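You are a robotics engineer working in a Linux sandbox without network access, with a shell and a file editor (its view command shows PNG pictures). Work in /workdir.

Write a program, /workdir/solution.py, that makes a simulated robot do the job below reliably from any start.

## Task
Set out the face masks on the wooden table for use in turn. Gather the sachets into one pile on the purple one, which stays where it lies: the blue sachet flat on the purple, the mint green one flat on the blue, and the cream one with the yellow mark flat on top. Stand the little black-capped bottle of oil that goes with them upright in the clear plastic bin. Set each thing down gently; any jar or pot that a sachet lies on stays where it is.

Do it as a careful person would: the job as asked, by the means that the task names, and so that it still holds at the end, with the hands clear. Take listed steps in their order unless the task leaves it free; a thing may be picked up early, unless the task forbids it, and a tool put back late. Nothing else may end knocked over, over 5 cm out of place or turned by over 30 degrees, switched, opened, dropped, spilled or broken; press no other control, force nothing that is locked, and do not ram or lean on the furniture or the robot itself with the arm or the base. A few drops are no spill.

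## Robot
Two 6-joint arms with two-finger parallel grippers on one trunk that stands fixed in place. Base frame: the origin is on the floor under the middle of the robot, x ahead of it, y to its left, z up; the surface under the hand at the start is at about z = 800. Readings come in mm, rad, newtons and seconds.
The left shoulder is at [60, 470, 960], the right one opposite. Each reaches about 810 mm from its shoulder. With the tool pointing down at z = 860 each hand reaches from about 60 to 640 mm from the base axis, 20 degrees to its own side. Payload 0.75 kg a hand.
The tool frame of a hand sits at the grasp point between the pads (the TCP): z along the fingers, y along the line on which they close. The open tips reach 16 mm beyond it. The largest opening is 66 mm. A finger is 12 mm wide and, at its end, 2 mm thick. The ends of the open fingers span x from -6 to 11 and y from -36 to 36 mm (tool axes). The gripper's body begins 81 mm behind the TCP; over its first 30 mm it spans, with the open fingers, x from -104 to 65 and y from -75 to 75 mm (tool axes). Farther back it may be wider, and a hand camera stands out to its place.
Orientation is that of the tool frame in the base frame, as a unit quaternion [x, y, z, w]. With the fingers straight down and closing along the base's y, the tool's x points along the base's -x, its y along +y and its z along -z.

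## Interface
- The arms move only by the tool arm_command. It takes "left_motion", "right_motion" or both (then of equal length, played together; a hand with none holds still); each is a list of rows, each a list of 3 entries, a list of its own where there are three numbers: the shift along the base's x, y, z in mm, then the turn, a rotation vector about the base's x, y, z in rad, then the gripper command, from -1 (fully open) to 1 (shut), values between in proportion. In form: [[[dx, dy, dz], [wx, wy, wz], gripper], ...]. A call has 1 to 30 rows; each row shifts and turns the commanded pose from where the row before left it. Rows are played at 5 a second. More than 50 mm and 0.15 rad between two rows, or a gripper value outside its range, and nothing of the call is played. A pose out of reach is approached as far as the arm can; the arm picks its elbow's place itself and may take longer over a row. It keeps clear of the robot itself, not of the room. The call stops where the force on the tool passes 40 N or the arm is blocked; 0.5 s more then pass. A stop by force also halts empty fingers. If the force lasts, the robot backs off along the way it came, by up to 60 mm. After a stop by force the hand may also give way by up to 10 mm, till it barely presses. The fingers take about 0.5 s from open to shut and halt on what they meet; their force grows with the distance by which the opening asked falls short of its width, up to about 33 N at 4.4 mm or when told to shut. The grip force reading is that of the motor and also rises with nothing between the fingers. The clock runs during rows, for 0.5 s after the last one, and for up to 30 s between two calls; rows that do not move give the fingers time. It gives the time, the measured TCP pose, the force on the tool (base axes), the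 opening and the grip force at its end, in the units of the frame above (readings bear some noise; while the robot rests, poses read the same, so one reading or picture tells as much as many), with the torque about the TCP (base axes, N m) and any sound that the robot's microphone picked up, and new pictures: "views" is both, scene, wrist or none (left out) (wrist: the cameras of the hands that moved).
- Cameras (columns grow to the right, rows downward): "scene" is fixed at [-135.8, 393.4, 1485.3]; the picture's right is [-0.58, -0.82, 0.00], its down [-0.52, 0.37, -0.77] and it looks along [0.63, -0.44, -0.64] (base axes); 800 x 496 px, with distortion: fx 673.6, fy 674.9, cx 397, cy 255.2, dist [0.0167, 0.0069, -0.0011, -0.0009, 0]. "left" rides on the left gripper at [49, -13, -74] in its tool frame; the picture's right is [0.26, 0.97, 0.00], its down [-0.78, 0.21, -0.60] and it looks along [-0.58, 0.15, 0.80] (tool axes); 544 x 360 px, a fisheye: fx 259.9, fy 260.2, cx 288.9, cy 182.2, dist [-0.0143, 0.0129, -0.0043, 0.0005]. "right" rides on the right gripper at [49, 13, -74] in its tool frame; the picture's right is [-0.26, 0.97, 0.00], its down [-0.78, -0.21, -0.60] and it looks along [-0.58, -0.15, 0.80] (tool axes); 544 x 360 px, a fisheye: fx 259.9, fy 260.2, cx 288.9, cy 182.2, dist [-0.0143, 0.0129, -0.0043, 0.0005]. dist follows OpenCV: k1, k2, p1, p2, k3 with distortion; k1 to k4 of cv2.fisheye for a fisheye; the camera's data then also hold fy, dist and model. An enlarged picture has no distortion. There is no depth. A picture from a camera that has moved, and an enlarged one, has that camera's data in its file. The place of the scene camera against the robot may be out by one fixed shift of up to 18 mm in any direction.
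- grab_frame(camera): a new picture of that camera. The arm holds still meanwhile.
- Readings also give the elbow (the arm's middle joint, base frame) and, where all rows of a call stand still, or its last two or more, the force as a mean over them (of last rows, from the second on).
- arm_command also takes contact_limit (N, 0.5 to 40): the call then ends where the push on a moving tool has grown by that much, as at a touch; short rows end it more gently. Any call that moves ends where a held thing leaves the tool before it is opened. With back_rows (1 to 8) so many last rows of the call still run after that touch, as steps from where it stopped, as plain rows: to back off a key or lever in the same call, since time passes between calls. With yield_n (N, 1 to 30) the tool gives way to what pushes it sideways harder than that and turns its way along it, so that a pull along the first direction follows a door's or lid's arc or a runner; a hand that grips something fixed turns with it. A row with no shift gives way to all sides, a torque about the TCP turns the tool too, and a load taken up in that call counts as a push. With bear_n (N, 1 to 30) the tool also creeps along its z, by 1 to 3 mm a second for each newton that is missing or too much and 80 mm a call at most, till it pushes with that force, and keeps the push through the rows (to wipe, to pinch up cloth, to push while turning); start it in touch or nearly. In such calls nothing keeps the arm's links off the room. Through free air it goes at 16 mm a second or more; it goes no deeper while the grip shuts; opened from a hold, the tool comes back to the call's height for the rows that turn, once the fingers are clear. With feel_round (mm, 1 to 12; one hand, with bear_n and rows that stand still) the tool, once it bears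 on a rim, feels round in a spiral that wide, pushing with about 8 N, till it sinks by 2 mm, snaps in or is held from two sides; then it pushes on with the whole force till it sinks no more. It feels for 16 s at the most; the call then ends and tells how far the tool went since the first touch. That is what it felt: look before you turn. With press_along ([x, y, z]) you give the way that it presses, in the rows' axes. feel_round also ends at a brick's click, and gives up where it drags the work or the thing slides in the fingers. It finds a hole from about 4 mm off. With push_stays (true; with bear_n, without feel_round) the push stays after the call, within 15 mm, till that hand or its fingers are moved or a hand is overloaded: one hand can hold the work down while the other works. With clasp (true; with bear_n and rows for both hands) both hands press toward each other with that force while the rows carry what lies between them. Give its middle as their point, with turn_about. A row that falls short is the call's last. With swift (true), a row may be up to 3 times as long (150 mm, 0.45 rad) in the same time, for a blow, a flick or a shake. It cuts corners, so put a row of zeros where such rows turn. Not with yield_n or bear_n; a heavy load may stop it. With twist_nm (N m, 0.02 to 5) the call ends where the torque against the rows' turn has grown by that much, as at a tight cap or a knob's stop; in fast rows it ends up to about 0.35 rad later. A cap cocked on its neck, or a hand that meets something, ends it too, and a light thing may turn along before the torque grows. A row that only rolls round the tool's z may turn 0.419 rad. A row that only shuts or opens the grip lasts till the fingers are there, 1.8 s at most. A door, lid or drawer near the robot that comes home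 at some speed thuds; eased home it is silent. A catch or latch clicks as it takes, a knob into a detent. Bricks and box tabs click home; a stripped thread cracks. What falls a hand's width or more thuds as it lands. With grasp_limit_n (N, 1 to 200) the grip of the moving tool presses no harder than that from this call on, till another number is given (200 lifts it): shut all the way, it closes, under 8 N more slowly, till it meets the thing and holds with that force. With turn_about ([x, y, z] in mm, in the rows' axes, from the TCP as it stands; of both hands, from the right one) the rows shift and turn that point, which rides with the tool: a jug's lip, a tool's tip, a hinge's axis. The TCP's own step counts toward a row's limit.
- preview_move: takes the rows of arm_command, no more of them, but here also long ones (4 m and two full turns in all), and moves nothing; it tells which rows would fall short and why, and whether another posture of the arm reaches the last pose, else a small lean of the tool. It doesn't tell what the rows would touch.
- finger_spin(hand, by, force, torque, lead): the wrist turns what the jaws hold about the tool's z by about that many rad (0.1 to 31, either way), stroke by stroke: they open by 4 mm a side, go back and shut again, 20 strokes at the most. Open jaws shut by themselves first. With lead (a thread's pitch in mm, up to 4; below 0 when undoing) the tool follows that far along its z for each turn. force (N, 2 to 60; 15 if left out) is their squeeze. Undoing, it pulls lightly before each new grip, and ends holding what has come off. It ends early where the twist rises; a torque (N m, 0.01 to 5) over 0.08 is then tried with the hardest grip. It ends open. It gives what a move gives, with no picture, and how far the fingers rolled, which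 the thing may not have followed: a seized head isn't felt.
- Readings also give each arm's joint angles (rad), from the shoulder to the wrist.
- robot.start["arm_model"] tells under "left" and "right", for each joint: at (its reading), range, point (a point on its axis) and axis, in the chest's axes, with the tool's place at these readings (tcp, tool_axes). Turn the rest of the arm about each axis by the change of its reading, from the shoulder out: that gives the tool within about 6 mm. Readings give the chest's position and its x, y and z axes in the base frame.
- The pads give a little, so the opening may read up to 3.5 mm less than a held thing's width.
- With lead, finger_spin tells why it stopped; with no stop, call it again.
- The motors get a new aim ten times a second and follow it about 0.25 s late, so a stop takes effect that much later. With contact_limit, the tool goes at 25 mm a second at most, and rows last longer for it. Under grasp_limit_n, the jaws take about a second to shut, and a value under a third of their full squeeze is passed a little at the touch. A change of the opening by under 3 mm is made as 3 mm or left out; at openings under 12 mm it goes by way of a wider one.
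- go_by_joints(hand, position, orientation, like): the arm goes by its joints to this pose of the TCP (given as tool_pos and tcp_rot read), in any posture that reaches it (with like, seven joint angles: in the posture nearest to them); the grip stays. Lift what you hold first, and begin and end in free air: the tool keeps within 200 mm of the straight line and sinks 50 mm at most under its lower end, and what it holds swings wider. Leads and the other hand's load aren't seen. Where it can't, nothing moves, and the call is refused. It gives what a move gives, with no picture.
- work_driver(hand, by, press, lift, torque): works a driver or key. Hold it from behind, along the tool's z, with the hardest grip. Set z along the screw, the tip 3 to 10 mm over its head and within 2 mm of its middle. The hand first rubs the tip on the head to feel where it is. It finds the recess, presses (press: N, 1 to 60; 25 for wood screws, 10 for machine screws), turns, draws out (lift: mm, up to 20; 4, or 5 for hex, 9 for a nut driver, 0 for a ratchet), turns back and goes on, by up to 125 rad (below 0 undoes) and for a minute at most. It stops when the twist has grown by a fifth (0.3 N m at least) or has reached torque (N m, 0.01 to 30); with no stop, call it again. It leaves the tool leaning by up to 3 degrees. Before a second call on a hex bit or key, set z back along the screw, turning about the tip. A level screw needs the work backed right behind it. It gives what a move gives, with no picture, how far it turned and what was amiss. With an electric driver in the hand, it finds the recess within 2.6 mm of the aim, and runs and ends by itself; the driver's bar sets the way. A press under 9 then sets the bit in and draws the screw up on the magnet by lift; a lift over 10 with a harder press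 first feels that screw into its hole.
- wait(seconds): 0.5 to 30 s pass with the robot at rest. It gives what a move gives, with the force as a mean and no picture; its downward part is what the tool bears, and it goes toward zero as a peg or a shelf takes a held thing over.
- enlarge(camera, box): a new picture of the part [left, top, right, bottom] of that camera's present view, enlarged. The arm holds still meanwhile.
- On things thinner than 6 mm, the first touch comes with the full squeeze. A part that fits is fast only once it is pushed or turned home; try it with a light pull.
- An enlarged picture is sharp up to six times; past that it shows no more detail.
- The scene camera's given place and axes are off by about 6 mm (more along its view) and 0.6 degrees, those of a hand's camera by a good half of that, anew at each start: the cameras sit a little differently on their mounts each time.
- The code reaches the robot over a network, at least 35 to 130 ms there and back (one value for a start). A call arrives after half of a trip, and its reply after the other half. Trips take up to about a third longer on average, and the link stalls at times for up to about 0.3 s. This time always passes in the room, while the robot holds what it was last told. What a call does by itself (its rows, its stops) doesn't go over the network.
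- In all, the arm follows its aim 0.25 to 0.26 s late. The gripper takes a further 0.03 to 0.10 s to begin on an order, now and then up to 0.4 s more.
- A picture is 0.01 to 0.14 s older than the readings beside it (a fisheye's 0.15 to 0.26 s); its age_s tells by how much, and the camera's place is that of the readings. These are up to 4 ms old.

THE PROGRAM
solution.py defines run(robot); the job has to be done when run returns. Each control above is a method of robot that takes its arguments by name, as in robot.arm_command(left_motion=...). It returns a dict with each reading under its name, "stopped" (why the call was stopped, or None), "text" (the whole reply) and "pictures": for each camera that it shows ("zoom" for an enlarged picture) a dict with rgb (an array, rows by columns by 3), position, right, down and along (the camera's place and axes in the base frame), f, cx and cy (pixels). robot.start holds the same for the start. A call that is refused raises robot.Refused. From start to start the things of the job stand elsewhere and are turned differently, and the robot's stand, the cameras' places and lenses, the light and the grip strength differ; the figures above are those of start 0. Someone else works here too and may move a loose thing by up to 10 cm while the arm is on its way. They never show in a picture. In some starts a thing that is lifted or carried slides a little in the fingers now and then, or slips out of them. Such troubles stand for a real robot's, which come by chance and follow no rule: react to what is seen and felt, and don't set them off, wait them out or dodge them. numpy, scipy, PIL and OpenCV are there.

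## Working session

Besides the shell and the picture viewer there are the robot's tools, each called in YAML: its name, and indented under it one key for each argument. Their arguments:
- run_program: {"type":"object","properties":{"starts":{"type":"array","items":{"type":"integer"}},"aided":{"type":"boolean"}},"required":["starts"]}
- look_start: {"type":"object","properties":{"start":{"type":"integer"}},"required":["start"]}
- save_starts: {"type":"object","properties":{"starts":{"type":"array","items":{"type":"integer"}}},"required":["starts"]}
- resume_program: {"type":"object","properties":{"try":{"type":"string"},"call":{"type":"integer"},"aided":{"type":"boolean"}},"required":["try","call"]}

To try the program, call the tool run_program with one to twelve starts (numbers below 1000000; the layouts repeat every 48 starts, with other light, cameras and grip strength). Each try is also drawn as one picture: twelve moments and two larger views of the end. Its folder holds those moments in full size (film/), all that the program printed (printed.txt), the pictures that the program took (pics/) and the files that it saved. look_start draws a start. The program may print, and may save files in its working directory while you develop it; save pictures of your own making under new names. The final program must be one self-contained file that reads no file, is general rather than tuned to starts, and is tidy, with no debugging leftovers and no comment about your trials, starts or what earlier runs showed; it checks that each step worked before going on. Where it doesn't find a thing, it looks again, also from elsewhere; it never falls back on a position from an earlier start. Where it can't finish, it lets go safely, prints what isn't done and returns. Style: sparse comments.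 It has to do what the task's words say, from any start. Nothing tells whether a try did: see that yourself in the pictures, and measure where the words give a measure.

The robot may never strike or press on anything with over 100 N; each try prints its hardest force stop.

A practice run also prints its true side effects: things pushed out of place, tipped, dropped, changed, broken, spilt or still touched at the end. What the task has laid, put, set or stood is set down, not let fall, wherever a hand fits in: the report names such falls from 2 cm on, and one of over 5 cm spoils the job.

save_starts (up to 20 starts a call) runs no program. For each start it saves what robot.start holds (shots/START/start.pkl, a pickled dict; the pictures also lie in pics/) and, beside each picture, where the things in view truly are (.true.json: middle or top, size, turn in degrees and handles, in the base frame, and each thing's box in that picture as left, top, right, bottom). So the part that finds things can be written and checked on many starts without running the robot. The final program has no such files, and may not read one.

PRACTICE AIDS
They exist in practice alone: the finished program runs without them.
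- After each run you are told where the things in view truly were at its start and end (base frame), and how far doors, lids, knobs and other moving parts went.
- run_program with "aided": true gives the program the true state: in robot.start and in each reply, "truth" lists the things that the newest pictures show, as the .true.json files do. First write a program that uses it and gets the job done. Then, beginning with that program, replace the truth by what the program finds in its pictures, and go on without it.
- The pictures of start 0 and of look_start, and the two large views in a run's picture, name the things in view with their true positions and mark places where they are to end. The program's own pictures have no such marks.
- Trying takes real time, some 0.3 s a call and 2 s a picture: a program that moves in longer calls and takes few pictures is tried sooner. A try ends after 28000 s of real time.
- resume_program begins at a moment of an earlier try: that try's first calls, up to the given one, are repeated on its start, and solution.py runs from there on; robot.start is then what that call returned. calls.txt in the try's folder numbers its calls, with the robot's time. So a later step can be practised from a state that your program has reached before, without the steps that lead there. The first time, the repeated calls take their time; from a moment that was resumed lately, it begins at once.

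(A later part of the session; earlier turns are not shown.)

```bash
cd /workdir; cat src/a_geom.py src/b_arm.py src/c_world.py
```

```text
"""Piles the face mask sachets on the purple one and stands the oil bottle in the clear bin."""
import re
from collections import deque, namedtuple
from contextlib import suppress
from functools import partial
from itertools import product

import cv2
import numpy as np
from scipy.spatial.transform import Rotation

# Sizes of the things, in mm. A thing's place is [x, y, z, yaw of its long side].
TABLE = 800.
SACHET = np.array([79., 57.5, 2.5])
STAND_HEIGHTS = (53., 95.)
STAND_RADIUS = 37.
BOTTLE_RADIUS, BOTTLE_HEIGHT = 16., 83.
CAP_RADIUS, CAP_HEIGHT = 12., 18.
BIN, BIN_FLOOR = np.array([103., 73., 37.5]), 3.
ORDER = ('purple', 'blue', 'mint', 'cream')

UP = np.array([0., 0., 1.])
DEG = np.pi / 180


class Trouble(Exception):
    """A step did not go as planned."""


def turn(vector):
    return Rotation.from_rotvec(vector).as_matrix()


def turn_of(matrix):
    return Rotation.from_matrix(matrix).as_rotvec()


def about(axis, angle):
    i, j = (axis + 1) % 3, (axis + 2) % 3
    matrix = np.zeros(np.shape(angle) + (3, 3))
    matrix[..., axis, axis] = 1
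    matrix[..., i, i] = matrix[..., j, j] = np.cos(angle)
    matrix[..., j, i] = np.sin(angle)
    matrix[..., i, j] = -np.sin(angle)
    return matrix


def level(angle):
    return np.array([np.cos(angle), np.sin(angle), 0.])


def wrap(angle, period=2 * np.pi):
    return (angle + period / 2) % period - period / 2


def norm(vector):
    return np.linalg.norm(vector, axis=-1)


def placed(place, points):
    return points @ about(2, place[3]).T + place[:3]


def lies_within(point, place, half):
    return (np.abs((point - place)[:3] @ about(2, place[3])) < half)[:2].all()


# ---------------------------------------------------------------- kinematics

UPPER_ARM, ELBOW_SKEW, FOREARM, HAND, TIP = 305.85, .1959, 300., 199.8, 15.
LOW = np.array([-3.054, -1.815, .035, -3.054, 0., -3.054])
HIGH = np.array([3.054, 1.2217, 2.75, 3.054, 2.199, 3.054])
SHOULDER = {'left': np.array([60., 470., 960.]), 'right': np.array([60., -470., 960.])}
SENSE = {'left': np.array([-1., 1, 1, -1, 1, -1]), 'right': np.ones(6)}
OUTWARD = {'left': 1, 'right': -1}


def links(side, joints):
    q = (joints * SENSE[side]).T
    waist = about(2, q[0])
    elbow = SHOULDER[side] + UPPER_ARM * (waist @ about(1, q[1] + ELBOW_SKEW))[..., 2]
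    forearm = waist @ about(1, q[1] + q[2])
    return elbow, elbow + FOREARM * forearm[..., 2], forearm @ about(2, q[3]) @ about(1, q[4]) @ about(2, q[5])


def forward(side, joints):
    _, wrist, axes = links(side, joints)
    return wrist + HAND * axes[..., 2], axes


def inverse(side, tcp, axes):
    """Joint angles for tool poses, and the wrist's distance from the shoulder."""
    wrist = tcp - HAND * axes[..., 2] - SHOULDER[side]
    x, y, z = wrist.T
    span = norm(wrist)
    bend = np.arccos(np.clip((span ** 2 - UPPER_ARM ** 2 - FOREARM ** 2) / (2 * UPPER_ARM * FOREARM), -1, 1))
    raised = np.arctan2(np.hypot(x, y), z) - np.arctan2(FOREARM * np.sin(bend), UPPER_ARM + FOREARM * np.cos(bend))
    waist = np.arctan2(y, x)
    m = np.swapaxes(about(2, waist) @ about(1, raised + bend), -1, -2) @ axes
    q = [waist, raised - ELBOW_SKEW, bend + ELBOW_SKEW, np.arctan2(m[..., 1, 2], m[..., 0, 2]),
         np.arccos(np.clip(m[..., 2, 2], -1, 1)), np.arctan2(m[..., 2, 1], -m[..., 2, 0])]
    return np.stack(q, -1) * SENSE[side], span


# A waypoint is [x, y, z of the fingertips' middle, heading, pitch below level, opening].
# A hold tells which hand is meant and how it is rolled about its fingers.
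Hold = namedtuple('Hold', 'side roll')


def waypoint(tip, heading, pitch, opening):
    return np.array([*tip, heading, pitch, opening], float)


def shifted(point, shift):
    return point + np.r_[shift, 0, 0, 0]


def opened(way, opening):
    return way * [1, 1, 1, 1, 1, 0] + [0, 0, 0, 0, 0, opening]


def poses(hold, way):
    axes = about(2, way[..., 3]) @ about(1, np.pi / 2 + way[..., 4]) @ about(2, hold.roll)
    return way[..., :3] - TIP * axes[..., 2], axes


def refine(way, step, swing):
    way = np.asarray(way)
    points = [way[:1]]
    for a, b in zip(way, way[1:]):
        count = int(max(norm(b[:3] - a[:3]) / step, np.abs(b[3:5] - a[3:5]).max() / swing)) + 1
        points.append(np.linspace(a, b, count + 1)[1:])
    return np.concatenate(points)


# ---------------------------------------------------------------- moving an arm

# The opening that holds a sachet lightly; under the full squeeze it would twist in the fingers.
PINCH = 1.6


class Arm:
    """One arm. Its joints truly stand `offsets` beyond their readings, and the hand a further `slack` away."""

    def __init__(self, robot, side):
        self.robot, self.side, self.reading = robot, side, robot.start
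        self.offsets, self.slack, self.opening = np.zeros(6), np.zeros(3), 66.
        self.forget_aim()

    def forget_aim(self):
        self.aim, self.trend, self.bias, self.anchored = self.read_pose(), np.zeros(6), np.zeros(6), False

    def anchor(self):
        """Rows count from the commanded pose, which only a move by the joints makes known exactly."""
        tcp, axes = self.read_pose()
        inward = -level(bearing(self.side, tcp))
        for goal in (tcp + 20 * UP, tcp + 10 * UP + 20 * inward, tcp + 35 * inward, tcp):
            with suppress(self.robot.Refused):
                self.reading = self.robot.go_by_joints(
                    hand=self.side, position=goal.tolist(), orientation=Rotation.from_matrix(axes).as_quat().tolist(),
                    like=self.read('joint angles').tolist())
                self.aim, self.anchored = (goal, axes), True
                return

    def read(self, name):
        return np.array(self.reading[f'{self.side}_{name}'], float)

    def read_pose(self):
        return self.read('tool_pos'), Rotation.from_quat(self.read('tcp_rot')).as_matrix()

    def true_pose(self):
        tcp, axes = forward(self.side, self.joints + self.offsets)
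        return tcp + self.slack, axes

    def point(self, hold):
        """The waypoint at which the hand is."""
        tcp, axes = self.true_pose()
        _, across, along = (axes @ about(2, -hold.roll)).T
        heading = np.arctan2(-across[0], across[1])
        return waypoint(tcp + TIP * along, heading, np.arctan2(-along[2], along @ level(heading)), self.opening)

    @property
    def joints(self):
        return np.delete(self.read('joint angles'), 2)

    def lag(self, q):
        """How far friction and weight leave each joint from its command, given the way it last moved."""
        elbow, wrist, axes = links(self.side, q)
        weight = (wrist + 80 * axes[:, 2] - [SHOULDER[self.side], elbow]) @ level(q[0] * SENSE[self.side][0])
        rising = np.array([-3.3, .022 * weight[0] - 6, 0, -4, -4, -4])
        falling = np.array([2.5, .09 * weight[0], .036 * weight[1] + 5, 2.5, 2.5, 2.5])
        return (rising * (1 + self.trend) + falling * (1 - self.trend)) / 2000 + self.bias

    def play(self, aims):
        """Leads the command through a list of (tcp, axes, opening)."""
        steps, rows, (tcp, axes) = [], [], self.aim
        for goal, goal_axes, opening in aims:
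            shift, swing = goal - tcp, turn_of(goal_axes @ axes.T)
            count = int(max(norm(shift) / 48, norm(swing) / .145)) + 1
            steps += [(tcp + shift * t, turn(swing * t) @ axes, opening) for t in np.arange(1, count + 1) / count]
            rows += [[(shift / count).tolist(), (swing / count).tolist(), float(1 - opening / 33)]] * count
            tcp, axes = goal, goal_axes
        done = min(len(rows), 30)
        anchored, self.anchored = self.anchored, False
        self.reading = self.robot.arm_command(**{self.side + '_motion': rows[:done]})
        self.aim, self.opening, stop = steps[done - 1][:2], steps[done - 1][2], self.reading['stopped']
        # A pad of a light pinch may lose touch for a moment, which the robot takes for a lost hold.
        unloaded = self.opening == PINCH and re.search(r'row (\d+).*left the tool', stop or '')
        if unloaded:
            self.trend, done = np.array([0., 1, 1, 0, 0, 0]), int(unloaded[1])
            self.aim = forward(self.side, self.joints - self.lag(self.joints) + self.bias)
        elif stop or 'out of reach' in self.reading['text']:
            self.forget_aim()
            raise Trouble(f"the {self.side} arm stopped: {stop or 'out of reach'}")
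        else:
            self.anchored = anchored
        if steps[done:]:
            self.play(steps[done:])

    def follow(self, path, openings):
        aims, before = [], self.joints
        for q, opening in zip(path, openings):
            self.trend, before = np.clip(self.trend + (q - before) / .002, -1, 1), q
            aims.append((*forward(self.side, q - self.lag(q)), opening))
        self.play(aims)

    def settle(self, q):
        goal, goal_axes = forward(self.side, q)
        for _ in range(2):
            tcp, axes = forward(self.side, self.joints)
            if norm(tcp - goal) < 1.8 and norm(turn_of(axes @ goal_axes.T)) < .02:
                break
            miss = np.clip(self.joints - q, -.015, .015)
            self.bias += .7 * miss * (np.abs(self.trend) > .9)
            self.follow([q], [self.opening])

    def solve(self, hold, way):
        tcp, axes = poses(hold, way)
        joints, span = inverse(self.side, tcp - self.slack, axes)
        joints = joints - self.offsets
        joints[..., 2] = np.maximum(joints[..., 2], ELBOW_SKEW + .12)
        if span.max() > 606 or (joints < LOW).any() or (joints > HIGH).any():
            raise Trouble(f'the {self.side} arm cannot take up a planned pose')
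        return joints

    def go(self, hold, way, step=12., exact=False):
        """Goes along waypoints, the first being about where the hand is."""
        way = refine(way, step, step / 200)
        counts = np.abs(np.diff(self.solve(hold, way), axis=0)).max(1) // .12 + 1
        way = np.concatenate([way[:1]] + [np.linspace(a, b, int(n) + 1)[1:] for a, b, n in zip(way, way[1:], counts)])
        path = self.solve(hold, way)
        if np.abs(np.diff(np.r_[[self.joints], path], axis=0)).max() > .6:
            raise Trouble(f'the {self.side} wrist would have to flip')
        self.follow(path[1:], way[1:, 5])
        if exact:
            self.settle(path[-1])

    def swing(self, goal, opening, solids):
        """Goes by the joints, with the shoulder raised on the way as far as is needed to clear things."""
        if not self.anchored:
            self.anchor()
        count = int(np.abs(goal - self.joints).max() / .09) + 3
        straight, arch = np.linspace(self.joints, goal, count), np.sin(np.linspace(0, np.pi, count)) ** .6
        paths = [straight - np.outer(arch, [0, lift, 0, 0, 0, 0]) for lift in (.4, 0, .12, .25)]
        costs = [room_cost(self.side, path + self.offsets, np.full(count, 66.), solids, 45) for path in paths]
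        path = paths[np.argmin(np.add(costs, [.3, 0, .1, .2]))]
        self.bias[:], self.slack[:] = 0, 0
        self.follow(path[1:], np.linspace(self.opening, opening, count)[1:])

    def shift(self, vector, step):
        """Moves straight on from the last command, whatever the arm's lag."""
        (tcp, axes), count = self.aim, int(norm(vector) / step) + 1
        self.play([(tcp + vector * t, axes, self.opening) for t in np.arange(1, count + 1) / count])

    def grip(self, opening, rows=4):
        self.play([(*self.aim, value) for value in np.linspace(self.opening, opening, rows + 1)[1:]])

    def pinch(self):
        self.grip(PINCH, 1)
        for _ in range(2):
            if self.read('finger_force') > 10:
                self.grip(8, 1)
                self.grip(PINCH, 1)
        self.pause()
        if self.read('width') > PINCH + 2:
            raise Trouble('the fingers have not closed on the sachet')

    def lower(self, hold, point, step=7.):
        """Goes down in steps to a little below a waypoint, or till the hand is held up; tells the height left."""
        left = self.point(hold)[2] - point[2]
        last = shifted(point, left * UP)
        for height in np.arange(left - step, -2 * step, -step):
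            way = np.array([last, shifted(point, height * UP)])
            self.go(hold, way, step / 2)
            last, left = way[1], self.point(hold)[2] - point[2]
            if left > height + 11:
                break
        return left

    def release(self):
        self.grip(self.read('width') + 2, 1)
        self.grip(58, 6)
        self.shift(130 * UP, 8)

    def pause(self, seconds=.5):
        self.reading = self.robot.wait(seconds=seconds)
        if self.reading['stopped']:
            self.forget_aim()

    def shoot(self):
        self.pause()
        return Shot(self.robot.grab_frame(camera=self.side)['pictures'][self.side], self)


# ---------------------------------------------------------------- the estimate of the scene

SLOTS = {'left': slice(0, 12), 'right': slice(12, 24),
         **{name: slice(24 + 4 * i, 28 + 4 * i) for i, name in enumerate(ORDER + ('bottle', 'bin'))}}
ARM_DOUBT = [.02, .008, .01, .04, .03, .025] + [2.5] * 3 + [.005] * 3
SLACK_DOUBT = np.array([1.3] * 3 + [.004] * 3)


class World:
    """One Gaussian estimate of the arms' calibration and the things' places, bettered by each picture."""

    def __init__(self):
        self.mean, self.known = np.zeros(48), set()
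        self.spread = np.diag(np.r_[ARM_DOUBT, ARM_DOUBT, np.ones(24)] ** 2)

    def __getitem__(self, name):
        return self.mean[SLOTS[name]].copy()

    def put(self, name, place, doubt):
        slot = SLOTS[name]
        self.spread[slot], self.spread[:, slot] = 0, 0
        self.mean[slot], self.spread[slot, slot] = place, np.diag(np.square(doubt))
        self.known.add(name)

    def put_beside(self, name, place):
        """Notes a thing so that it shares in later corrections to the purple sachet's place."""
        self.put(name, place, [1, 1, 1, .01])
        own, other = np.r_[SLOTS[name]][:2], np.r_[SLOTS['purple']][:2]
        self.spread[own] += self.spread[other]
        self.spread[:, own] += self.spread[:, other]

    def copy(self):
        twin = World()
        twin.mean, twin.spread, twin.known = self.mean.copy(), self.spread.copy(), set(self.known)
        return twin

    def doubt(self, name):
        return np.sqrt(self.spread.diagonal()[SLOTS[name]])

    @property
    def sachets(self):
        return {name: self[name] for name in ORDER if name in self.known}

    def aim(self, shot):
        shot.slack = np.zeros(6)
        shot.calibrate(self[shot.side])
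        span = np.clip(3 * self.doubt(shot.side)[3:6].max(), .025, .14)
        shot.slack = shot.align(self.sachets, span)
        shot.calibrate(self[shot.side])

    def update(self, shot, names, reaches=(16, 10, 5, 3)):
        """Fits the estimate to the outlines of the named things; tells for each which outline points fit."""
        if not names:
            return {}
        expected = np.r_[self.mean, np.zeros(6)]
        used = np.concatenate([np.r_[SLOTS[name]] for name in (shot.side, *names)] + [np.arange(48, 54)])
        firmness = np.diag(np.r_[np.zeros(48), SLACK_DOUBT ** -2])
        firmness[:48, :48] = np.linalg.inv(self.spread)

        def misses(trial):
            self.mean, shot.slack = trial[:48], trial[48:]
            shot.calibrate(self[shot.side])
            return [((shot.pixels(placed(self[name], EDGE[found])) - pixels) * normals).sum(1)
                    for name, (found, pixels, normals) in edges.items()]

        values = np.r_[self.mean, shot.slack]
        for reach in reaches:
            edges = {name: shot.sachet_edges(name, self.sachets, reach) for name in names}
            for _ in range(3):
                miss = np.concatenate(misses(values))
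                slope = np.zeros((54, len(miss)))
                slope[used] = [(np.concatenate(misses(values + step)) - miss) / 1e-5 for step in np.eye(54)[used] * 1e-5]
                weighted = slope / (1 + (5 * miss / reach) ** 2)
                curvature = firmness + weighted @ slope.T
                values = values - np.linalg.solve(curvature, weighted @ miss + firmness @ (values - expected))
            left_over = misses(values)
        self.spread = np.linalg.inv(curvature)[:48, :48]
        return {name: edges[name][0][np.abs(miss) < 1.2] for name, miss in zip(names, left_over)}
```

```bash
cd /workdir; cat src/c_vision.py src/c_x_search.py
```

```text
# ---------------------------------------------------------------- seeing

# Colours as log(R/G), log(B/G), counted from the table's wood.
HUES = {'purple': (.04, .50), 'blue': (-.222, .52), 'mint': (-.255, .32), 'cream': (-.12, .20)}
GREY = np.array([-.10, .32])


def project(camera, points):
    x, y, z = np.moveaxis((points - camera['position']) @ np.c_[camera['right'], camera['down'], camera['along']], -1, 0)
    radius = np.hypot(x, y) + 1e-9
    angle = np.arctan2(radius, z)
    scale = angle * np.polyval([*camera['dist'][3::-1], 1], angle ** 2) / radius
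    return np.stack([camera['f'] * x * scale + camera['cx'], camera['fy'] * y * scale + camera['cy']], -1)


def sample(image, pixels):
    count = pixels.size // 2
    rows = np.zeros((count // 1000 + 1, 1000, 2), np.float32)
    rows.reshape(-1, 2)[:count] = np.clip(pixels.reshape(-1, 2), -9, 9999)
    values = cv2.remap(image, rows, None, cv2.INTER_LINEAR).reshape(-1, *image.shape[2:])
    return values[:count].reshape(pixels.shape[:-1] + image.shape[2:])


def blank(image, pixels, margin):
    hull = cv2.convexHull(np.clip(pixels, -3000, 3000).reshape(-1, 2).astype(np.int32))
    cv2.fillConvexPoly(image, hull, 0)
    cv2.polylines(image, [hull], True, 0, 2 * margin)


def outline(half, corner, spacing):
    """Points on the straight sides of a rounded rectangle, and their outward normals."""
    points, normals = [], []
    for axis, sign in product((0, 1), (1, -1)):
        normal, along = sign * np.eye(3)[1 - axis], np.eye(3)[axis]
        for t in np.linspace(-1, 1, int(2 * (half[axis] - corner) / spacing) + 1):
            points.append(normal * half + along * t * (half[axis] - corner))
            normals.append(normal)
    return np.array(points), np.array(normals)


EDGE, EDGE_NORMAL = outline(SACHET, 11, 5.7)
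SIDE = np.unique(EDGE_NORMAL, axis=0, return_inverse=True)[1].ravel()
FACE = np.stack(np.meshgrid(np.linspace(-72, 72, 13), np.linspace(-50, 50, 9), 0.), -1).reshape(-1, 3)


def by_side(values):
    return np.bincount(SIDE, values) / np.bincount(SIDE)


class Shot:
    """A picture from a hand, and where its camera truly was."""

    def __init__(self, camera, arm):
        self.camera, self.side, self.joints, self.members = camera, arm.side, arm.joints, {}
        self.read_tcp, self.read_axes = arm.read_pose()
        self.model_tcp, self.model_axes = forward(self.side, self.joints)
        self.tcp, self.tilt, self.slack = self.read_tcp, np.eye(3), np.zeros(6)
        self.rgb = cv2.GaussianBlur(camera['rgb'].astype(np.float32), (0, 0), .7) + 1
        hue = np.log(self.rgb[..., ::2] / self.rgb[..., 1:2])
        smooth = cv2.blur(hue, (5, 5))
        wood = (smooth[..., 0] - smooth[..., 1] > .25) & (smooth[..., 0] < .22) & (self.rgb[..., 1] > 25)
        if wood.mean() < .005:
            raise Trouble('a picture shows no table')
        self.hue = hue - np.median(smooth[wood], 0)
        self.light = self.rgb[..., 1] / np.median(self.rgb[..., 1][wood])
        row, column = np.indices(wood.shape)
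        self.clear = (np.hypot(column - camera['cx'], row - camera['cy']) < 1.05 * camera['f']).astype(np.float32)
        finger = FINGER * [1.1, 1, 1] + [0, arm.read('width') / 2, 0]
        for sign in (1, -1):
            blank(self.clear, project(camera, finger * [1, sign, 1] @ self.read_axes.T + self.read_tcp), 5)

    def calibrate(self, calibration):
        """Takes joint offsets, and the shift and turn of the camera on its mount."""
        tcp, axes = forward(self.side, self.joints + calibration[:6])
        self.tcp = self.read_tcp + tcp - self.model_tcp + axes @ calibration[6:9] + self.slack[:3]
        self.tilt = turn(self.slack[3:]) @ axes @ turn(calibration[9:]) @ self.model_axes.T

    def member(self, name):
        """How well each pixel has that sachet's colour, which its print draws towards grey."""
        if name not in self.members:
            offset, fade = self.hue - HUES[name], GREY - HUES[name]
            share = np.clip(offset @ fade / (fade @ fade), -.5, .35)
            match = np.clip((.11 - norm(offset - share[..., None] * fade)) / .06, 0, 1)
            self.members[name] = (match * np.clip((self.light - .25) / .15, 0, 1)).astype(np.float32)
        return self.members[name]

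    def printed(self, name):
        """Where the colour is that sachet's and bears print, as the floor doesn't."""
        member, light = self.member(name), np.log(self.light)
        inner = cv2.erode(cv2.blur(member, (5, 5)) * self.clear, np.ones((7, 7)))
        detail = np.abs(cv2.GaussianBlur(light, (0, 0), 1) - cv2.GaussianBlur(light, (0, 0), 3))
        density = cv2.GaussianBlur(detail * inner, (0, 0), 8) / (cv2.GaussianBlur(inner, (0, 0), 8) + .02)
        return member * np.clip(density / .006 - 1, 0, 1)

    def wood(self):
        return (norm(cv2.blur(self.hue, (3, 3))) < .12).astype(np.float32)

    def glass(self):
        """Whatever isn't wood, with the gaps filled through which the wood shows."""
        return cv2.morphologyEx(1 - self.wood(), cv2.MORPH_CLOSE, cv2.getStructuringElement(cv2.MORPH_ELLIPSE, (13, 13)))

    def black(self):
        """Dark grey, or so dark that the hue is only that of the light."""
        grey = np.clip((.7 - self.light) / .2, 0, 1) * np.clip((self.hue[..., 1] - .08) / .14, 0, 1)
        return np.maximum(grey, np.clip((.42 - self.light) / .1, 0, 1))

    def lines(self, sachets):
        """Thin dark or grey lines, which is all that shows of clear plastic."""
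        kernel = cv2.getStructuringElement(cv2.MORPH_ELLIPSE, (7, 7))
        depth = sum(weight * np.minimum(cv2.morphologyEx(image, cv2.MORPH_BLACKHAT, kernel) / .08, 1)
                    for image, weight in ((np.log(self.light), 1), (-self.hue[..., 1], .7))) * (self.light > .25)
        depth -= cv2.GaussianBlur(depth, (0, 0), 5)
        for place in sachets.values():
            blank(depth, self.pixels(placed(place, EDGE + 4 * EDGE_NORMAL)), 4)
        return depth

    def pixels(self, points):
        return project(self.camera, (points - self.tcp) @ self.tilt + self.read_tcp)

    @property
    def eye(self):
        return self.tilt @ (self.camera['position'] - self.read_tcp) + self.tcp

    def covered(self, points, sachets, name=None):
        """Which points lie behind one of the other sachets."""
        eye, hidden = self.eye, np.zeros(points.shape[:-1], bool)
        for other, place in sachets.items():
            if other != name:
                share = (place[2] - eye[2]) / (points[..., 2] - eye[2])
                local = (eye + share[..., None] * (points - eye) - place[:3]) @ about(2, place[3])
                hidden |= (share > 0) & (share < 1) & (np.abs(local[..., :2]) < SACHET[:2] + 3).all(-1)
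        return hidden

    def shows(self, points, sachets, name=None):
        return (sample(self.clear, self.pixels(points)) > .99) & ~self.covered(points, sachets, name)

    def profiles(self, points, normals, offsets):
        """Pixels on short lines across an outline, with the outline's own pixels and normals in the picture."""
        at = self.pixels(points)
        along = self.pixels(points + np.cross(normals, UP)) - at
        along /= norm(along)[:, None] + 1e-9
        across = along[:, ::-1] * [1, -1]
        across *= np.sign(((self.pixels(points + normals) - at) * across).sum(1))[:, None]
        lines = at[:, None] + offsets[:, None] * across[:, None]
        return lines[:, :, None] + np.array([[-1], [0], [1]]) * along[:, None, None], at, across

    def sachet_edges(self, name, sachets, reach):
        """Which points of the sachet's outline show within `reach` pixels of their place, their pixels and normals."""
        points, half = placed(sachets[name], EDGE), 6
        offsets = np.arange(-reach - half / 2, reach + half / 2 + .1, .5)
        lines, at, across = self.profiles(points, EDGE_NORMAL @ about(2, sachets[name][3]).T, offsets)
        total = np.pad(sample(self.member(name), lines).mean(2).cumsum(1), ((0, 0), (1, 0)))
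        step = (2 * total[:, half:-half] - total[:, :-2 * half] - total[:, 2 * half:]) / half
        start = np.argmax(step - .15 * np.abs(offsets[half:1 - half]) / reach, 1)
        each = np.arange(len(points))
        window = lines[each[:, None], start[:, None] + np.arange(2 * half)]
        colour = sample(self.rgb, window).mean(2)
        inside, outside = colour[:, :2].mean(1), colour[:, -2:].mean(1)
        change = inside - outside
        share = ((colour - outside[:, None]) * change[:, None]).sum(-1) / (norm(change)[:, None] ** 2 + 1e-6)
        found = offsets[start] - .25 + np.clip(share, 0, 1).sum(1) / 2
        behind_robot = (outside[:, 1] < .45 * inside[:, 1]) & (outside[:, 2] > .85 * outside[:, 1])
        good = ((step[each, start] > .45) & (sample(self.clear, window).min((1, 2)) > .99)
                & ~behind_robot & ~self.covered(points, sachets, name))
        return np.flatnonzero(good), (at + found[:, None] * across)[good], across[good]

    def open_edge(self, name, sachets):
        """How many points of a sachet's outline could show, being neither hidden nor in front of the dark robot."""
        points = placed(sachets[name], EDGE + 4 * EDGE_NORMAL)
        return self.shows(points, sachets, name) @ (1 - sample(self.black(), self.pixels(points)))

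    def beyond(self, name, sachets):
        """For each side of a sachet, how much of what lies just outside it shows, and how much has its colour."""
        points = placed(sachets[name], EDGE + 18 * EDGE_NORMAL)
        shown = self.shows(points, sachets, name)
        return by_side(shown), by_side(shown * sample(self.printed(name), self.pixels(points)))

    def bounds(self, name, sachets, fitting, whole):
        """Whether a sachet ends where it is thought to; from a part of it, its height can't be told from its turn."""
        fits, (shown, spill) = by_side(np.isin(np.arange(len(EDGE)), fitting)) > .25, self.beyond(name, sachets)
        return len(fitting) >= 45 and fits.sum() >= 3 and spill.max() < .52 and (not whole or (fits | (shown > .6)).all())

    def tint(self, name, sachets):
        """How much of a sachet's place has its colour; not a number where too little of it shows."""
        points = placed(sachets[name], FACE)
        colour = sample(self.member(name), self.pixels(points))[self.shows(points, sachets, name)]
        return colour.mean() if len(colour) > len(FACE) / 4 else np.nan

    def align(self, sachets, span):
        """The slack that turns the camera, by up to `span`, to where the sachets' colours match best."""
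        eye, angles = self.eye, np.linspace(-span, span, 2 * int(span / .012) + 1)
        swings = np.array([a * self.camera['right'] + b * self.camera['down'] for a, b in product(angles, angles)])
        turns, scores = turn(swings), -.03 * norm(swings) / span
        for name, place in sachets.items():
            for pattern, weight in ((FACE, 1), ((EDGE + 8 * EDGE_NORMAL)[::2], -.7)):
                points = placed(place, pattern)
                pixels = self.pixels((points[~self.covered(points, sachets, name)] - eye) @ turns + eye)
                votes = (sample(self.member(name), pixels) - .3) * sample(self.clear, pixels)
                scores += weight * votes.sum(1) / len(pattern)
        best = np.argmax(scores)
        return np.r_[turns[best] @ (self.tcp - eye) + eye - self.tcp, swings[best]]


# ---------------------------------------------------------------- searching the table

CELL = 2.5
PLAN = np.stack(np.meshgrid(np.arange(120, 900, CELL), np.arange(-560, 680, CELL), 0., indexing='ij'), -1)[:, :, 0]


def rim_distance(points, half, radius):
    """How far points lie outside a rounded rectangle."""
    corner = np.abs(points[..., :2]) - half[:2] + radius
    return norm(np.maximum(corner, 0)) + np.minimum(corner.max(-1), 0) - radius


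def from_above(shot, evidence, height, sachets):
    """What a picture holds for each cell of a level plane; nothing where that is hidden."""
    points = PLAN + height * UP
    return sample(evidence * shot.clear, shot.pixels(points)) * ~shot.covered(points, sachets)


def around(place, reach):
    return norm(PLAN[..., :2] - place[:2]) < reach


def best_match(layers, yaws, allowed=True):
    """The score, x, y and yaw at which (map, template as a function of local points) pairs match best."""
    best, reach = (-np.inf,), np.arange(-52, 53) * CELL
    window = np.stack(np.meshgrid(reach, reach, 0., indexing='ij'), -1)[:, :, 0]
    for yaw in yaws:
        scores = sum(cv2.filter2D(values, -1, template(window @ about(2, yaw)).astype(np.float32),
                                  borderType=cv2.BORDER_CONSTANT) for values, template in layers)
        cell = np.unravel_index(np.argmax(np.where(allowed, scores, -np.inf)), scores.shape)
        best = max(best, (scores[cell], *PLAN[cell][:2], yaw))
    return best


def band(half, radius, inner, outer, ahead=0.):
    """A template for the mean between two distances from a shape's rim."""
    def template(points):
        distance = rim_distance(points - [ahead, 0, 0], half, radius)
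        within = (distance > inner) & (distance < outer)
        return within / within.sum()
    return template


def drawn(half, radius):
    def template(points):
        line = np.maximum(1 - np.abs(rim_distance(points, half, radius)) / 3, 0)
        return line / line.sum()
    return template


def search_sachet(shot, name, heights, others):
    """The best score and place for each height, best first."""
    found, inside, outside = [], shot.printed(name) - .3, .3 - shot.member(name)
    for height in heights:
        layers = [(from_above(shot, inside, height, others), band(SACHET, 8, -99, -1)),
                  (from_above(shot, outside, height, others), band(SACHET, 8, 3, 17))]
        score, x, y, yaw = best_match(layers, np.arange(0, 180, 12) * DEG)
        found.append((score, np.array([x, y, height, yaw])))
    return sorted(found, key=lambda item: -item[0])


def search_standing(shots, sachets, allowed=True):
    """Both ends of the bottle's black cap are matched, so that a slanted view doesn't shift it."""
    values = np.mean([from_above(shot, shot.black() - .3, TABLE + BOTTLE_HEIGHT - depth, sachets)
                      for shot in shots for depth in (1, CAP_HEIGHT - 2)], 0)
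    cap = np.full(2, CAP_RADIUS), CAP_RADIUS
    score, x, y, _ = best_match([(values, band(*cap, -99, -1)), (-values, band(*cap, 3, 14))], [0], allowed)
    return score, np.array([x, y, TABLE, 0])


def search_lying(shots, sachets, allowed):
    """The place of a bottle on its side is that of its foot, turned towards its cap."""
    layers, height = [], TABLE + BOTTLE_RADIUS
    for evidence, half, ahead in ((Shot.black, [CAP_HEIGHT / 2, CAP_RADIUS], BOTTLE_HEIGHT - CAP_HEIGHT / 2),
                                  (Shot.glass, [24, BOTTLE_RADIUS], 26)):
        values = .46 * np.mean([from_above(shot, evidence(shot) - .3, height, sachets) for shot in shots], 0)
        layers += [(values, band(np.array(half), 3, -99, -1, ahead)), (-values, band(np.array(half), 3, 3, 12, ahead))]
    score, x, y, yaw = best_match(layers, np.arange(0, 360, 8) * DEG, allowed)
    return score, np.array([x, y, height, yaw])


def search_bin(shots, sachets, allowed=True):
    lines = [(shot, shot.lines(sachets)) for shot in shots]
    layers = [(np.mean([from_above(*pair, TABLE + height, sachets) for pair in lines], 0), drawn(half, 16))
              for height, half in ((2 * BIN[2] - 3, BIN - 1), (BIN_FLOOR, BIN - 10))]
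    rough = best_match(layers, np.arange(0, 180, 3) * DEG, allowed)[3]
    score, x, y, yaw = best_match(layers, rough + np.arange(-2, 3) * DEG, allowed)
    return score, np.array([x, y, TABLE + BIN[2], yaw])


def wood_share(shots, sachets):
    """How much of the table's wood the pictures show round each cell."""
    return cv2.blur(np.max([from_above(shot, shot.wood(), TABLE, sachets) for shot in shots], 0), (31, 31))


def bare_table(shots, sachets):
    return PLAN[::6, ::6][wood_share(shots, sachets)[::6, ::6] > .97] + TABLE * UP
```

```bash
cd /workdir; cat src/d_plan.py; cat dev/shift.py dev/mk.sh dev/hook.py
```

```text
# ---------------------------------------------------------------- planning

Solid = namedtuple('Solid', 'place half radius hollow', defaults=(False,))
PLATFORM = Solid(np.array([-120., 0., 783., 0.]), np.array([300., 620., 50.]), 0.)


def box_skin(*spans, pitch=13.):
    axes = [np.linspace(a, b, int(abs(b - a) / pitch) + 2) for a, b in spans]
    grid = np.stack(np.meshgrid(*axes, indexing='ij'), -1)
    inner = np.zeros(grid.shape[:3], bool)
    inner[1:-1, 1:-1, 1:-1] = True
    return grid[~inner]


def body_skin(side):
    wrist = [[42 * np.cos(a), 42 * np.sin(a), z] for a in np.arange(16) * np.pi / 8 for z in range(-240, -140, 16)]
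    return np.concatenate([box_skin((-23, 19), (-75, 75), (-99, -74)),
                           box_skin((-113, -42), (-22, 22), (-137, -90)),
                           box_skin((-42, 10), (-26, 26), (-137, -99)),
                           box_skin((19, 63), -OUTWARD[side] * np.array([4, 29]), (-98, -74)), wrist])


def finger_skin():
    tip = np.array([[x, y, TIP] for x in (-6, 0, 6) for y in (0, 2)])
    root = np.array([[x, y, -48] for x in (-28, 0, 26) for y in (6, 26)])
    return np.concatenate([*np.linspace(tip, root, 7), root - 13 * UP, root - 26 * UP])


BODY = {side: body_skin(side) for side in SHOULDER}
FINGER = finger_skin()


def cylinder(centre, radius, height):
    return Solid(np.array([centre[0], centre[1], TABLE + height / 2, 0.]), np.array([radius, radius, height / 2]), radius)


def stand_under(place):
    return cylinder(place, STAND_RADIUS, place[2] - SACHET[2] - TABLE)


def slab(place):
    """A sachet, thickened downwards so that nothing planned slips through it."""
    return Solid(place - [0, 0, 10, 0], SACHET + 10 * UP, 8.)


def clearance(points, solids):
    points = points.reshape(-1, 3)
    points = points[points[:, 2] < TABLE + 150]
    least = 50.
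    for solid in solids:
        local = np.abs((points - solid.place[:3]) @ about(2, solid.place[3]))
        local = local[(local < solid.half + least).all(1)]
        if len(local):
            sideways = rim_distance(local, solid.half, solid.radius)
            if solid.hollow:
                sideways = np.abs(sideways + 3) - 3
            gaps = np.stack([sideways, local[:, 2] - solid.half[2]], 1)
            least = min(least, (norm(np.maximum(gaps, 0)) + np.minimum(gaps.max(1), 0)).min())
    return least


def squeeze(margin, least, ample, give=0.):
    """The cost of a margin: nothing when ample, 10 at the least, then steeply more for as far as things give."""
    return np.inf if margin < least - give else 10 * (max(ample - margin, 0) / (ample - least)) ** 2 + max(least - margin, 0)


def room_cost(side, joints, openings, solids, ample=22):
    elbow, wrist, axes = links(side, joints)
    tcp = wrist + HAND * axes[..., 2]
    finger = FINGER + np.multiply.outer(openings / 2, [0, 1, 0])[:, None]
    fingers = np.concatenate([finger, finger * [1, -1, 1]], 1) @ np.swapaxes(axes, 1, 2) + tcp[:, None]
    body = BODY[side] @ np.swapaxes(axes, 1, 2) + tcp[:, None]
    forearm = np.linspace(wrist, elbow, 8) - 40 * UP
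    cost = squeeze(body[..., 2].min() - TABLE, 6, 16)
    if np.isfinite(cost):
        cost += max(squeeze(clearance(part, solids), 4, ample, give) for part, give in ((body, 0), (forearm, 0), (fingers, 7)))
    return cost


def way_cost(hold, way, solids):
    way = refine(way, 20, .15)
    joints, span = inverse(hold.side, *poses(hold, way))
    if len(way) > 1 and np.abs(np.diff(joints, axis=0)).max() > 1.1:
        return np.inf
    cost = (squeeze(600 - span.max(), 0, 25) + squeeze(joints[:, 4].min(), .2, .45)
            + squeeze(min((joints - LOW).min(), (HIGH - joints).min()), .08, .25))
    return cost + room_cost(hold.side, joints, way[:, 5], solids) if np.isfinite(cost) else cost


def cheapest(options, count=1):
    """The best of (prior cost, function giving further cost and result), working out as few as possible."""
    found = []
    for prior, work_out in sorted(options, key=lambda option: option[0]):
        if len(found) >= count and prior >= found[count - 1][0]:
            break
        cost, result = work_out()
        if np.isfinite(cost):
            found = sorted(found + [(prior + cost, result)], key=lambda item: item[0])
    return found[:count]


def bearing(side, point):
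    return np.arctan2(point[1] - SHOULDER[side][1], point[0] - SHOULDER[side][0])


def within_reach(hold, point, span=575.):
    """The waypoint, drawn level towards the shoulder if the arm would be stretched there."""
    tcp, axes = poses(hold, point)
    wrist = tcp - HAND * axes[:, 2] - SHOULDER[hold.side]
    excess = norm(wrist[:2]) - np.sqrt(max(span ** 2 - wrist[2] ** 2, 0))
    return shifted(point, -max(excess, 0) * level(np.arctan2(wrist[1], wrist[0])))


def carry(hold, start, end, solids):
    """The cheaper way round from one raised waypoint to another: its cost and the whole turns added to the heading."""
    near = start[3] + wrap(end[3] - start[3])
    ways = []
    for heading in (near, near - 2 * np.pi * np.sign(near - start[3])):
        way = refine([start, np.r_[end[:3], heading, end[4:]]], 60, .4)
        way = np.array([start] + [within_reach(hold, point) for point in way[1:]])
        ways.append((way_cost(hold, way, solids) + .5 * abs(heading - start[3]), way))
    return min(ways, key=lambda item: item[0])


Grasp = namedtuple('Grasp', 'hold angle pitch hang draw')
Lay = namedtuple('Lay', 'turn pitch hang slide offset')
SHEET = np.stack(np.meshgrid(np.linspace(-79, 79, 14), np.linspace(-57.5, 57.5, 11), 0.), -1).reshape(-1, 3)
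BITE, SLIP = 33., 3.


def spans(angle):
    """On a line through a sachet's middle, how far the rim and the pinch lie behind, and the foremost point ahead."""
    shares = np.abs(level(angle)[:2]) + 1e-9
    rim = min(*SACHET[:2] / shares, 95)
    return rim, rim - BITE, (SACHET[:2] - 4) @ shares + 4


def draw_needed(angle, place, stand):
    """How far a sachet has to be drawn off its stand for a finger to fit under it by the whole bite."""
    draw = STAND_RADIUS + 2.5 - spans(angle)[1] - (stand - place)[:3] @ level(place[3] + angle)
    return draw if draw > 2 else 0.


def carry_height(grasp):
    return TABLE + 125 + sum(spans(grasp.angle)[1:])


def pinch_way(grasp, place, back):
    """Waypoints that put one finger under a sachet's rim, up to `back` from its middle, and raise the rim."""
    heading, rim = place[3] + grasp.angle, spans(grasp.angle)[0]
    ahead = level(heading)
    across = ahead * np.sin(grasp.pitch) + UP * np.cos(grasp.pitch)

    def lower_tip(forward, rise, opening):
        return waypoint(place[:3] + ahead * (forward - back) + UP * rise + across * opening / 2, heading, grasp.pitch, opening)

    inside = lower_tip(0, -8 - (rim - back) * np.tan(grasp.pitch - 5 * DEG) - .15 * (rim - SACHET[1]), 46)
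    return np.array([shifted(inside, -ahead * (rim - back + 12)), inside, lower_tip(-1.5, 2, 26), lower_tip(1, 16, 14)])


def grasp_way(grasp, place):
    """Waypoints from above to the first pinch (0 to 5), and on up till the sachet hangs."""
    heading, (_, back, front) = place[3] + grasp.angle, spans(grasp.angle)
    ahead, entry = level(heading), pinch_way(grasp, place, back + grasp.draw)
    pinch = place[:3] - ahead * (back + grasp.draw)
    tipped = waypoint(pinch + UP * .7 * (back + grasp.draw + STAND_RADIUS) + ahead * 14, heading, grasp.pitch + 16 * DEG, PINCH)
    hanging = waypoint(pinch + UP * (back + front + 36) + ahead * 20, heading, grasp.hang, PINCH)
    high = shifted(hanging, UP * max(carry_height(grasp) - hanging[2], 0))
    return np.array([within_reach(grasp.hold, shifted(entry[0], UP * 130 - ahead * 25)), shifted(entry[0], UP * 60 - ahead * 8),
                     *entry, tipped, within_reach(grasp.hold, hanging), within_reach(grasp.hold, high)])


def draw_way(grasp, place):
    """Waypoints that draw the pinched sachet back (0, 1), let it down (to 4) and take it more deeply."""
    back, draw = spans(grasp.angle)[1], -grasp.draw * level(place[3] + grasp.angle)
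    first, second = pinch_way(grasp, place, back + grasp.draw), pinch_way(grasp, place + np.r_[draw, 0], back)
    held = opened(first[3], PINCH)
    return np.array([held, shifted(held, 1.3 * draw - 6 * UP), shifted(first[2], 1.2 * draw), shifted(second[1], draw), *second[1:]])


def droop(pitch):
    return np.interp(pitch / DEG, (30, 40, 70, 85), (48, 55, 80, 90)) * DEG


def glide(grasp, lay, pile):
    """How far the first sachet, let go steeply by a long side, glides on over the smooth purple one."""
    return np.interp(lay.pitch / DEG, (47, 57), (4, 18)) * np.sin(grasp.angle) ** 4 * (pile[2] < TABLE + 2 * SACHET[2])


def lay_way(grasp, lay, pile):
    """Waypoints that land the hanging sachet's far edge on the pile and swing it down flat, and its slope at each."""
    heading, (_, back, front) = pile[3] + lay.turn, spans(grasp.angle)
    ahead, steepest = level(heading), droop(lay.hang)
    far, free = pile[:3] + lay.offset + ahead * (front - glide(grasp, lay, pile)) + UP * 7, back + front + SLIP

    def at(slope, short, length=free):
        pitch = np.interp(slope, (30 * DEG, steepest), (lay.pitch, lay.hang))
        return waypoint(far - ahead * (short + length * np.cos(slope)) + UP * length * np.sin(slope), heading, pitch, PINCH)

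    slopes = np.r_[np.linspace(steepest, 30 * DEG, 4), np.linspace(30 * DEG, np.arcsin(25 / free), 4)[1:]]
    shorts = lay.slide * np.array([1, 1, 1, 1, .3, 0, 0]) + np.array([1, 1, 1, 1, 2, 3, 4]) * lay.pitch * 1.5
    near = within_reach(grasp.hold, at(steepest, shorts[0], free + 55), 590)
    high = within_reach(grasp.hold, shifted(near, UP * (carry_height(grasp) - near[2])))
    return np.array([high, near, *map(at, slopes, shorts)]), np.r_[steepest, steepest, slopes]


def release_way(hold, last):
    ahead, pitch = level(last[3]), last[4]
    loose = opened(shifted(last, 12 * (ahead * np.sin(pitch) + UP * np.cos(pitch))), 24)
    drawn = shifted(loose, -ahead * (BITE + 4) - 12 * UP)
    return np.array([last, loose, drawn, shifted(drawn, UP * 70 - ahead * 15), within_reach(hold, shifted(drawn, UP * 150 - ahead * 20))])


def sheet_points(grasp, way, slopes):
    grid = SHEET @ about(2, grasp.angle) + [spans(grasp.angle)[1], 0, 0]
    rows = refine(np.c_[way[:, :4], slopes], 15, .15)
    return grid @ np.swapaxes(about(2, rows[:, 3]) @ about(1, rows[:, 4]), 1, 2) + rows[:, None, :3]


def leeway(side, pile, solids):
    """Small shifts of a lay, away from what hems the pile in or towards the arm, and their costs."""
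    angles = np.arange(16) * np.pi / 8
    ring = np.r_[pile[:2], TABLE + 50] + [42 * level(angle) for angle in angles]
    away = angles[np.argmax([clearance(ring + 20 * level(angle), solids) for angle in angles])]
    shifts = [(0, 0), (12, away), (20, away), (20, away - .8), (20, away + .8), (32, away), (-13, bearing(side, pile))]
    return [(length * level(angle), length ** 2 / 42) for length, angle in shifts]


def lay_options(grasp, pile, solids):
    def arc(lay):
        way, slopes = lay_way(grasp, lay, pile)
        cost = way_cost(grasp.hold, way[2:3], solids)
        if np.isfinite(cost):
            cost = squeeze(clearance(sheet_points(grasp, way, slopes), solids), 0, 18, 7)
        if np.isfinite(cost):
            cost += way_cost(grasp.hold, np.r_[way, release_way(grasp.hold, way[-1])[1:]], solids)
        return cost, lay

    def work_out(lay):
        found = []
        if np.isfinite(way_cost(grasp.hold, release_way(grasp.hold, lay_way(grasp, lay, pile)[0][-1])[:3], solids)):
            found = cheapest([(slide / 4.5 + 1.5 * (hang < 60 * DEG), partial(arc, lay._replace(hang=hang, slide=slide)))
                              for hang, slide in product({68 * DEG, lay.pitch + DEG}, (0, 20, 45))])
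        return found[0] if found else (np.inf, None)

    options, side = [], grasp.hold.side
    for aside, (pitch, strain), (offset, shift_cost) in product(
            range(-100, 101, 10), ((38, 0), (47, .5), (57, 2), (67, 7)), leeway(side, pile, solids)):
        lay = Lay(bearing(side, pile) + aside * DEG - pile[3], pitch * DEG, pitch * DEG, 0, offset)
        askew = abs(wrap(lay.turn - grasp.angle, np.pi)) / DEG
        options.append((.12 * min(askew, 50) + strain + shift_cost, partial(work_out, lay)))
    return options


def plan_lay(grasp, pile, solids):
    found = cheapest(lay_options(grasp, pile, solids))
    if not found:
        raise Trouble('there is no way to lay the sachet on the pile')
    return found[0][1]


def plan_sachet(place, stand, pile, around_place, around_pile, failed):
    def grasps(hold, angle):
        def work_out(grasp):
            way = np.r_[grasp_way(grasp, place)[:6], draw_way(grasp, place), grasp_way(grasp, place)[6:]]
            return way_cost(hold, way, around_place) + squeeze(BITE - grasp.draw, 11, 17), grasp

        return [(abs(pitch - 20) / 4 + (70 - hang) / 12,
                 partial(work_out, Grasp(hold, turned, pitch * DEG, hang * DEG, draw_needed(turned, place, stand))))
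                for turned, pitch, hang in product((angle, angle + np.pi), (16, 20, 24, 29, 34), (70, 55, 42))]

    def work_out(hold, angle):
        best = np.inf, None
        takes = cheapest(grasps(hold, angle), 4)
        lays = cheapest(lay_options(takes[0][1], pile, around_pile), 4) if takes else []
        for (take_cost, grasp), (lay_cost, lay) in product(takes, lays):
            if take_cost + lay_cost < best[0]:
                cost = carry(hold, grasp_way(grasp, place)[-1], lay_way(grasp, lay, pile)[0][0], around_pile)[0]
                best = min(best, (take_cost + lay_cost + cost, (grasp, lay)), key=lambda item: item[0])
        return best

    angles = {90: 0, 78: 2, 102: 2, 66: 4, 114: 4, 0: 4, 14: 6, 166: 6, 36: 7, 144: 7}
    options = []
    for side, camera, (angle, prior) in product(SHOULDER, (1, -1), angles.items()):
        hold, angle = Hold(side, -camera * OUTWARD[side] * np.pi / 2), angle * DEG
        repeats = sum(old.hold == hold and abs(wrap(old.angle - angle, np.pi)) < 5 * DEG for old in failed)
        options.append((prior + (camera < 0) + 6 * repeats, partial(work_out, hold, angle)))
    found = cheapest(options)
    if not found:
        raise Trouble('there is no way to take the sachet to the pile')
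    return found[0][1]


Reach = namedtuple('Reach', 'hold heading pitch offset')
ON_THE_SPOT = np.zeros((1, 3))
IN_THE_BIN = np.array([[x, y, 0.] for x in (0, -25, 25, -50, 50) for y in (0, -25, 25)])


def lying(bottle):
    return bottle[2] > TABLE + BOTTLE_RADIUS / 2


def bottle_way(reach, place, slanted=False):
    """Waypoints down, or along the fingers, to where they are round a bottle at an offset from a place."""
    height = 28 + 12 * np.cos(reach.pitch)
    heading, pitch, offset, opening = reach.heading, reach.pitch, reach.offset + height * UP, 58
    if lying(place):
        offset, opening = np.array([height, 0, 2 + 6 * np.cos(pitch)]), 46
        heading, pitch = place[3] + reach.hold.roll % np.pi, pitch + 90 * DEG
    along = level(heading) * np.cos(pitch) - UP * np.sin(pitch)
    grip = waypoint(placed(place, offset) + TIP * along, heading, pitch, opening)
    near, far = (-85 * along, 30 * UP - 140 * along) if slanted else (90 * UP, 160 * UP)
    return np.array([within_reach(reach.hold, shifted(grip, far)), shifted(grip, near), grip])


def reach_options(hold, pitch, place, offsets, solids, slanted):
    def work_out(reach):
        return way_cost(hold, np.r_[bottle_way(reach, place, slanted), bottle_way(reach, place)[1::-1]], solids), reach

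    ahead = bearing(hold.side, place)
    return [(abs(aside) / 25 + norm(offset) / 8, partial(work_out, Reach(hold, ahead + aside * DEG, pitch, offset)))
            for aside, offset in product([0] if lying(place) else range(-90, 91, 15), offsets)]


def plan_put(take, goal, offsets, solids):
    found = cheapest(reach_options(take.hold, take.pitch, goal, offsets, solids, False))
    if not found:
        raise Trouble('there is no way to set the bottle down')
    return found[0][1]


def plan_bottle(foot, goal, offsets, solids, failed=()):
    """The cost of taking the bottle to a goal, and how to reach for it."""
    def work_out(hold, pitch):
        takes = cheapest(reach_options(hold, pitch, foot, ON_THE_SPOT, solids, True))
        puts = cheapest(reach_options(hold, pitch, goal, offsets, solids, False)) if takes else []
        if not puts:
            return np.inf, None
        (take_cost, take), (put_cost, put) = takes[0], puts[0]
        cost = carry(hold, bottle_way(take, foot)[0], bottle_way(put, goal)[0], solids)[0]
        repeats = sum(old.hold == hold and old.pitch == pitch for old in failed)
        return take_cost + put_cost + cost + 6 * repeats, take

    rolls, pitches = (0, np.pi), (85, 72, 60, 50, 40)
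    if lying(goal):
        rolls, pitches = (0, np.pi, np.pi / 2, -np.pi / 2), (0, -18, 18)
    elif lying(foot):
        pitches = (60, 50, 40) if offsets is IN_THE_BIN else (60, 50, 40, 32, 25)
    found = cheapest([(1.5 * rank + abs(roll), partial(work_out, Hold(side, roll), pitch * DEG))
                      for side, roll, (rank, pitch) in product(SHOULDER, rolls, enumerate(pitches))])
    return found[0] if found else (np.inf, None)


def plan_relay(foot, goal, spots, solids, failed):
    """The cost, a reach and a free place at which to leave the bottle: for the other hand, or, if fallen, turned."""
    def work_out(stop, onward, offsets):
        cost, reach = plan_bottle(foot, stop, ON_THE_SPOT, solids, failed)
        if np.isfinite(cost):
            cost += plan_bottle(stop, onward, offsets, solids)[0]
        return cost, (reach, stop)

    room = np.array([clearance(spot + [[0, 0, 5], [0, 0, 45]], solids) for spot in spots])
    spots, room = spots[room > 38], room[room > 38]
    stretch = np.maximum(*(norm(spots - shoulder) for shoulder in SHOULDER.values()))
    options = []
    for rank, spot in enumerate(spots[np.argsort(stretch - 4 * room)[:40:4]]):
        options.append((5 * rank, partial(work_out, np.r_[spot, 0], goal, IN_THE_BIN)))
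        for yaw in np.array([180, 135, 225, 90, 270]) * DEG if lying(foot) else ():
            stop = np.r_[spot + BOTTLE_RADIUS * UP - BOTTLE_HEIGHT / 2 * level(yaw), yaw]
            options.append((5 * rank + 40, partial(work_out, stop, np.r_[spot, 0], ON_THE_SPOT)))
    found = cheapest(options)
    return (found[0][0], *found[0][1]) if found else (np.inf, None, None)


def viewpoints(side, target, distance):
    """The cost, side and joint angles of postures in which a hand's camera has the target in clear view."""
    hold, found = Hold(side, 0), []
    for pitch, aside, farther in product((88, 76, 64, 52), (0, 35, -35), (0, 50, 100)):
        point = waypoint(np.zeros(3), bearing(side, target) + aside * DEG, pitch * DEG, 66)
        axes = poses(hold, point)[1]
        sight = axes @ [-.22, 0, .975]
        point[:3] = target - sight * (distance + farther) - axes @ [49, -13 * OUTWARD[side], -74 - TIP]
        if point[2] > TABLE + 150:
            cost = way_cost(hold, point[None], ()) + (88 - pitch) / 6 + abs(aside) / 12 + farther / 20
            found.append((cost, side, inverse(side, *poses(hold, point))[0]))
    return [view for view in found if np.isfinite(view[0])]


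def _shifts():
    done=set(); R={}
    def bump(self,name,tag):
        if tag in done: return
        done.add(tag); rng=R.setdefault(0,np.random.default_rng(int(abs(self.world['purple'][0]*1e3))))
        d=rng.uniform(25,100)*level(rng.uniform(0,6.28)); t=0 if name=='bottle' else rng.uniform(-.5,.5)
        self.world.mean[SLOTS[name]]+=np.r_[d,t]; print('{%s %d %d}'%(name[:3],norm(d),t/DEG),end=' ')
    def pre(m,f):
        g=getattr(Job,m)
        def h(self,*a): f(self,*a); return g(self,*a)
        setattr(Job,m,h)
    pre('lay',lambda s,n,l: bump(s,'purple','p'))
    pre('pick',lambda s,n,g: n=='cream' and bump(s,n,'c'))
    pre('take_bottle',lambda s,r: bump(s,'bottle','b'))
    pre('put_bottle',lambda s,st: st is None and bump(s,'bin','n'))
_shifts()
#!/bin/bash
cd /workdir; cat src/[a-y]_*.py "$@" dev/hook.py > solution.py; python -m py_compile solution.py


import pickle as _pk, time as _time, traceback as _tb
class _Tap:
    def __init__(s, robot):
        s._r = robot; s.start = robot.start; s.Refused = robot.Refused; s.log = []; s.n = 0; s.truth = robot.start.get('truth')
    def mark(s, tag, **kw): s.log.append(dict(call='mark', tag=tag, n=s.n, **kw))
    def __getattr__(s, name):
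        f = getattr(s._r, name)
        def call(**kw):
            r = f(**kw); s.n += 1
            d = {k: v for k, v in r.items() if k != 'pictures'}
            d['pictures'] = {c: {k: v for k, v in p.items() if k != 'rgb'} for c, p in (r.get('pictures') or {}).items()}
            d.update(call=name, kw=kw, n=s.n); s.log.append(d)
            if r.get('truth'): s.truth = r['truth']
            return r
        return call
_run = run
def run(robot):
    global TAP
    np.set_printoptions(suppress=True, precision=2, linewidth=200)
    TAP = _Tap(robot); TAP.mark('start', **{k: v for k, v in robot.start.items() if k not in ('pictures', 'arm_model', 'text')})
    try: _run(TAP)
    except Trouble as e: print('TROUBLE',TAP.n,e)
    except Exception: print(_tb.format_exc()[-400:])
    finally: import resource; print('M%d'%(resource.getrusage(0).ru_maxrss/1024),end=''); _pk.dump(TAP.log, open('log.pkl', 'wb'))
```

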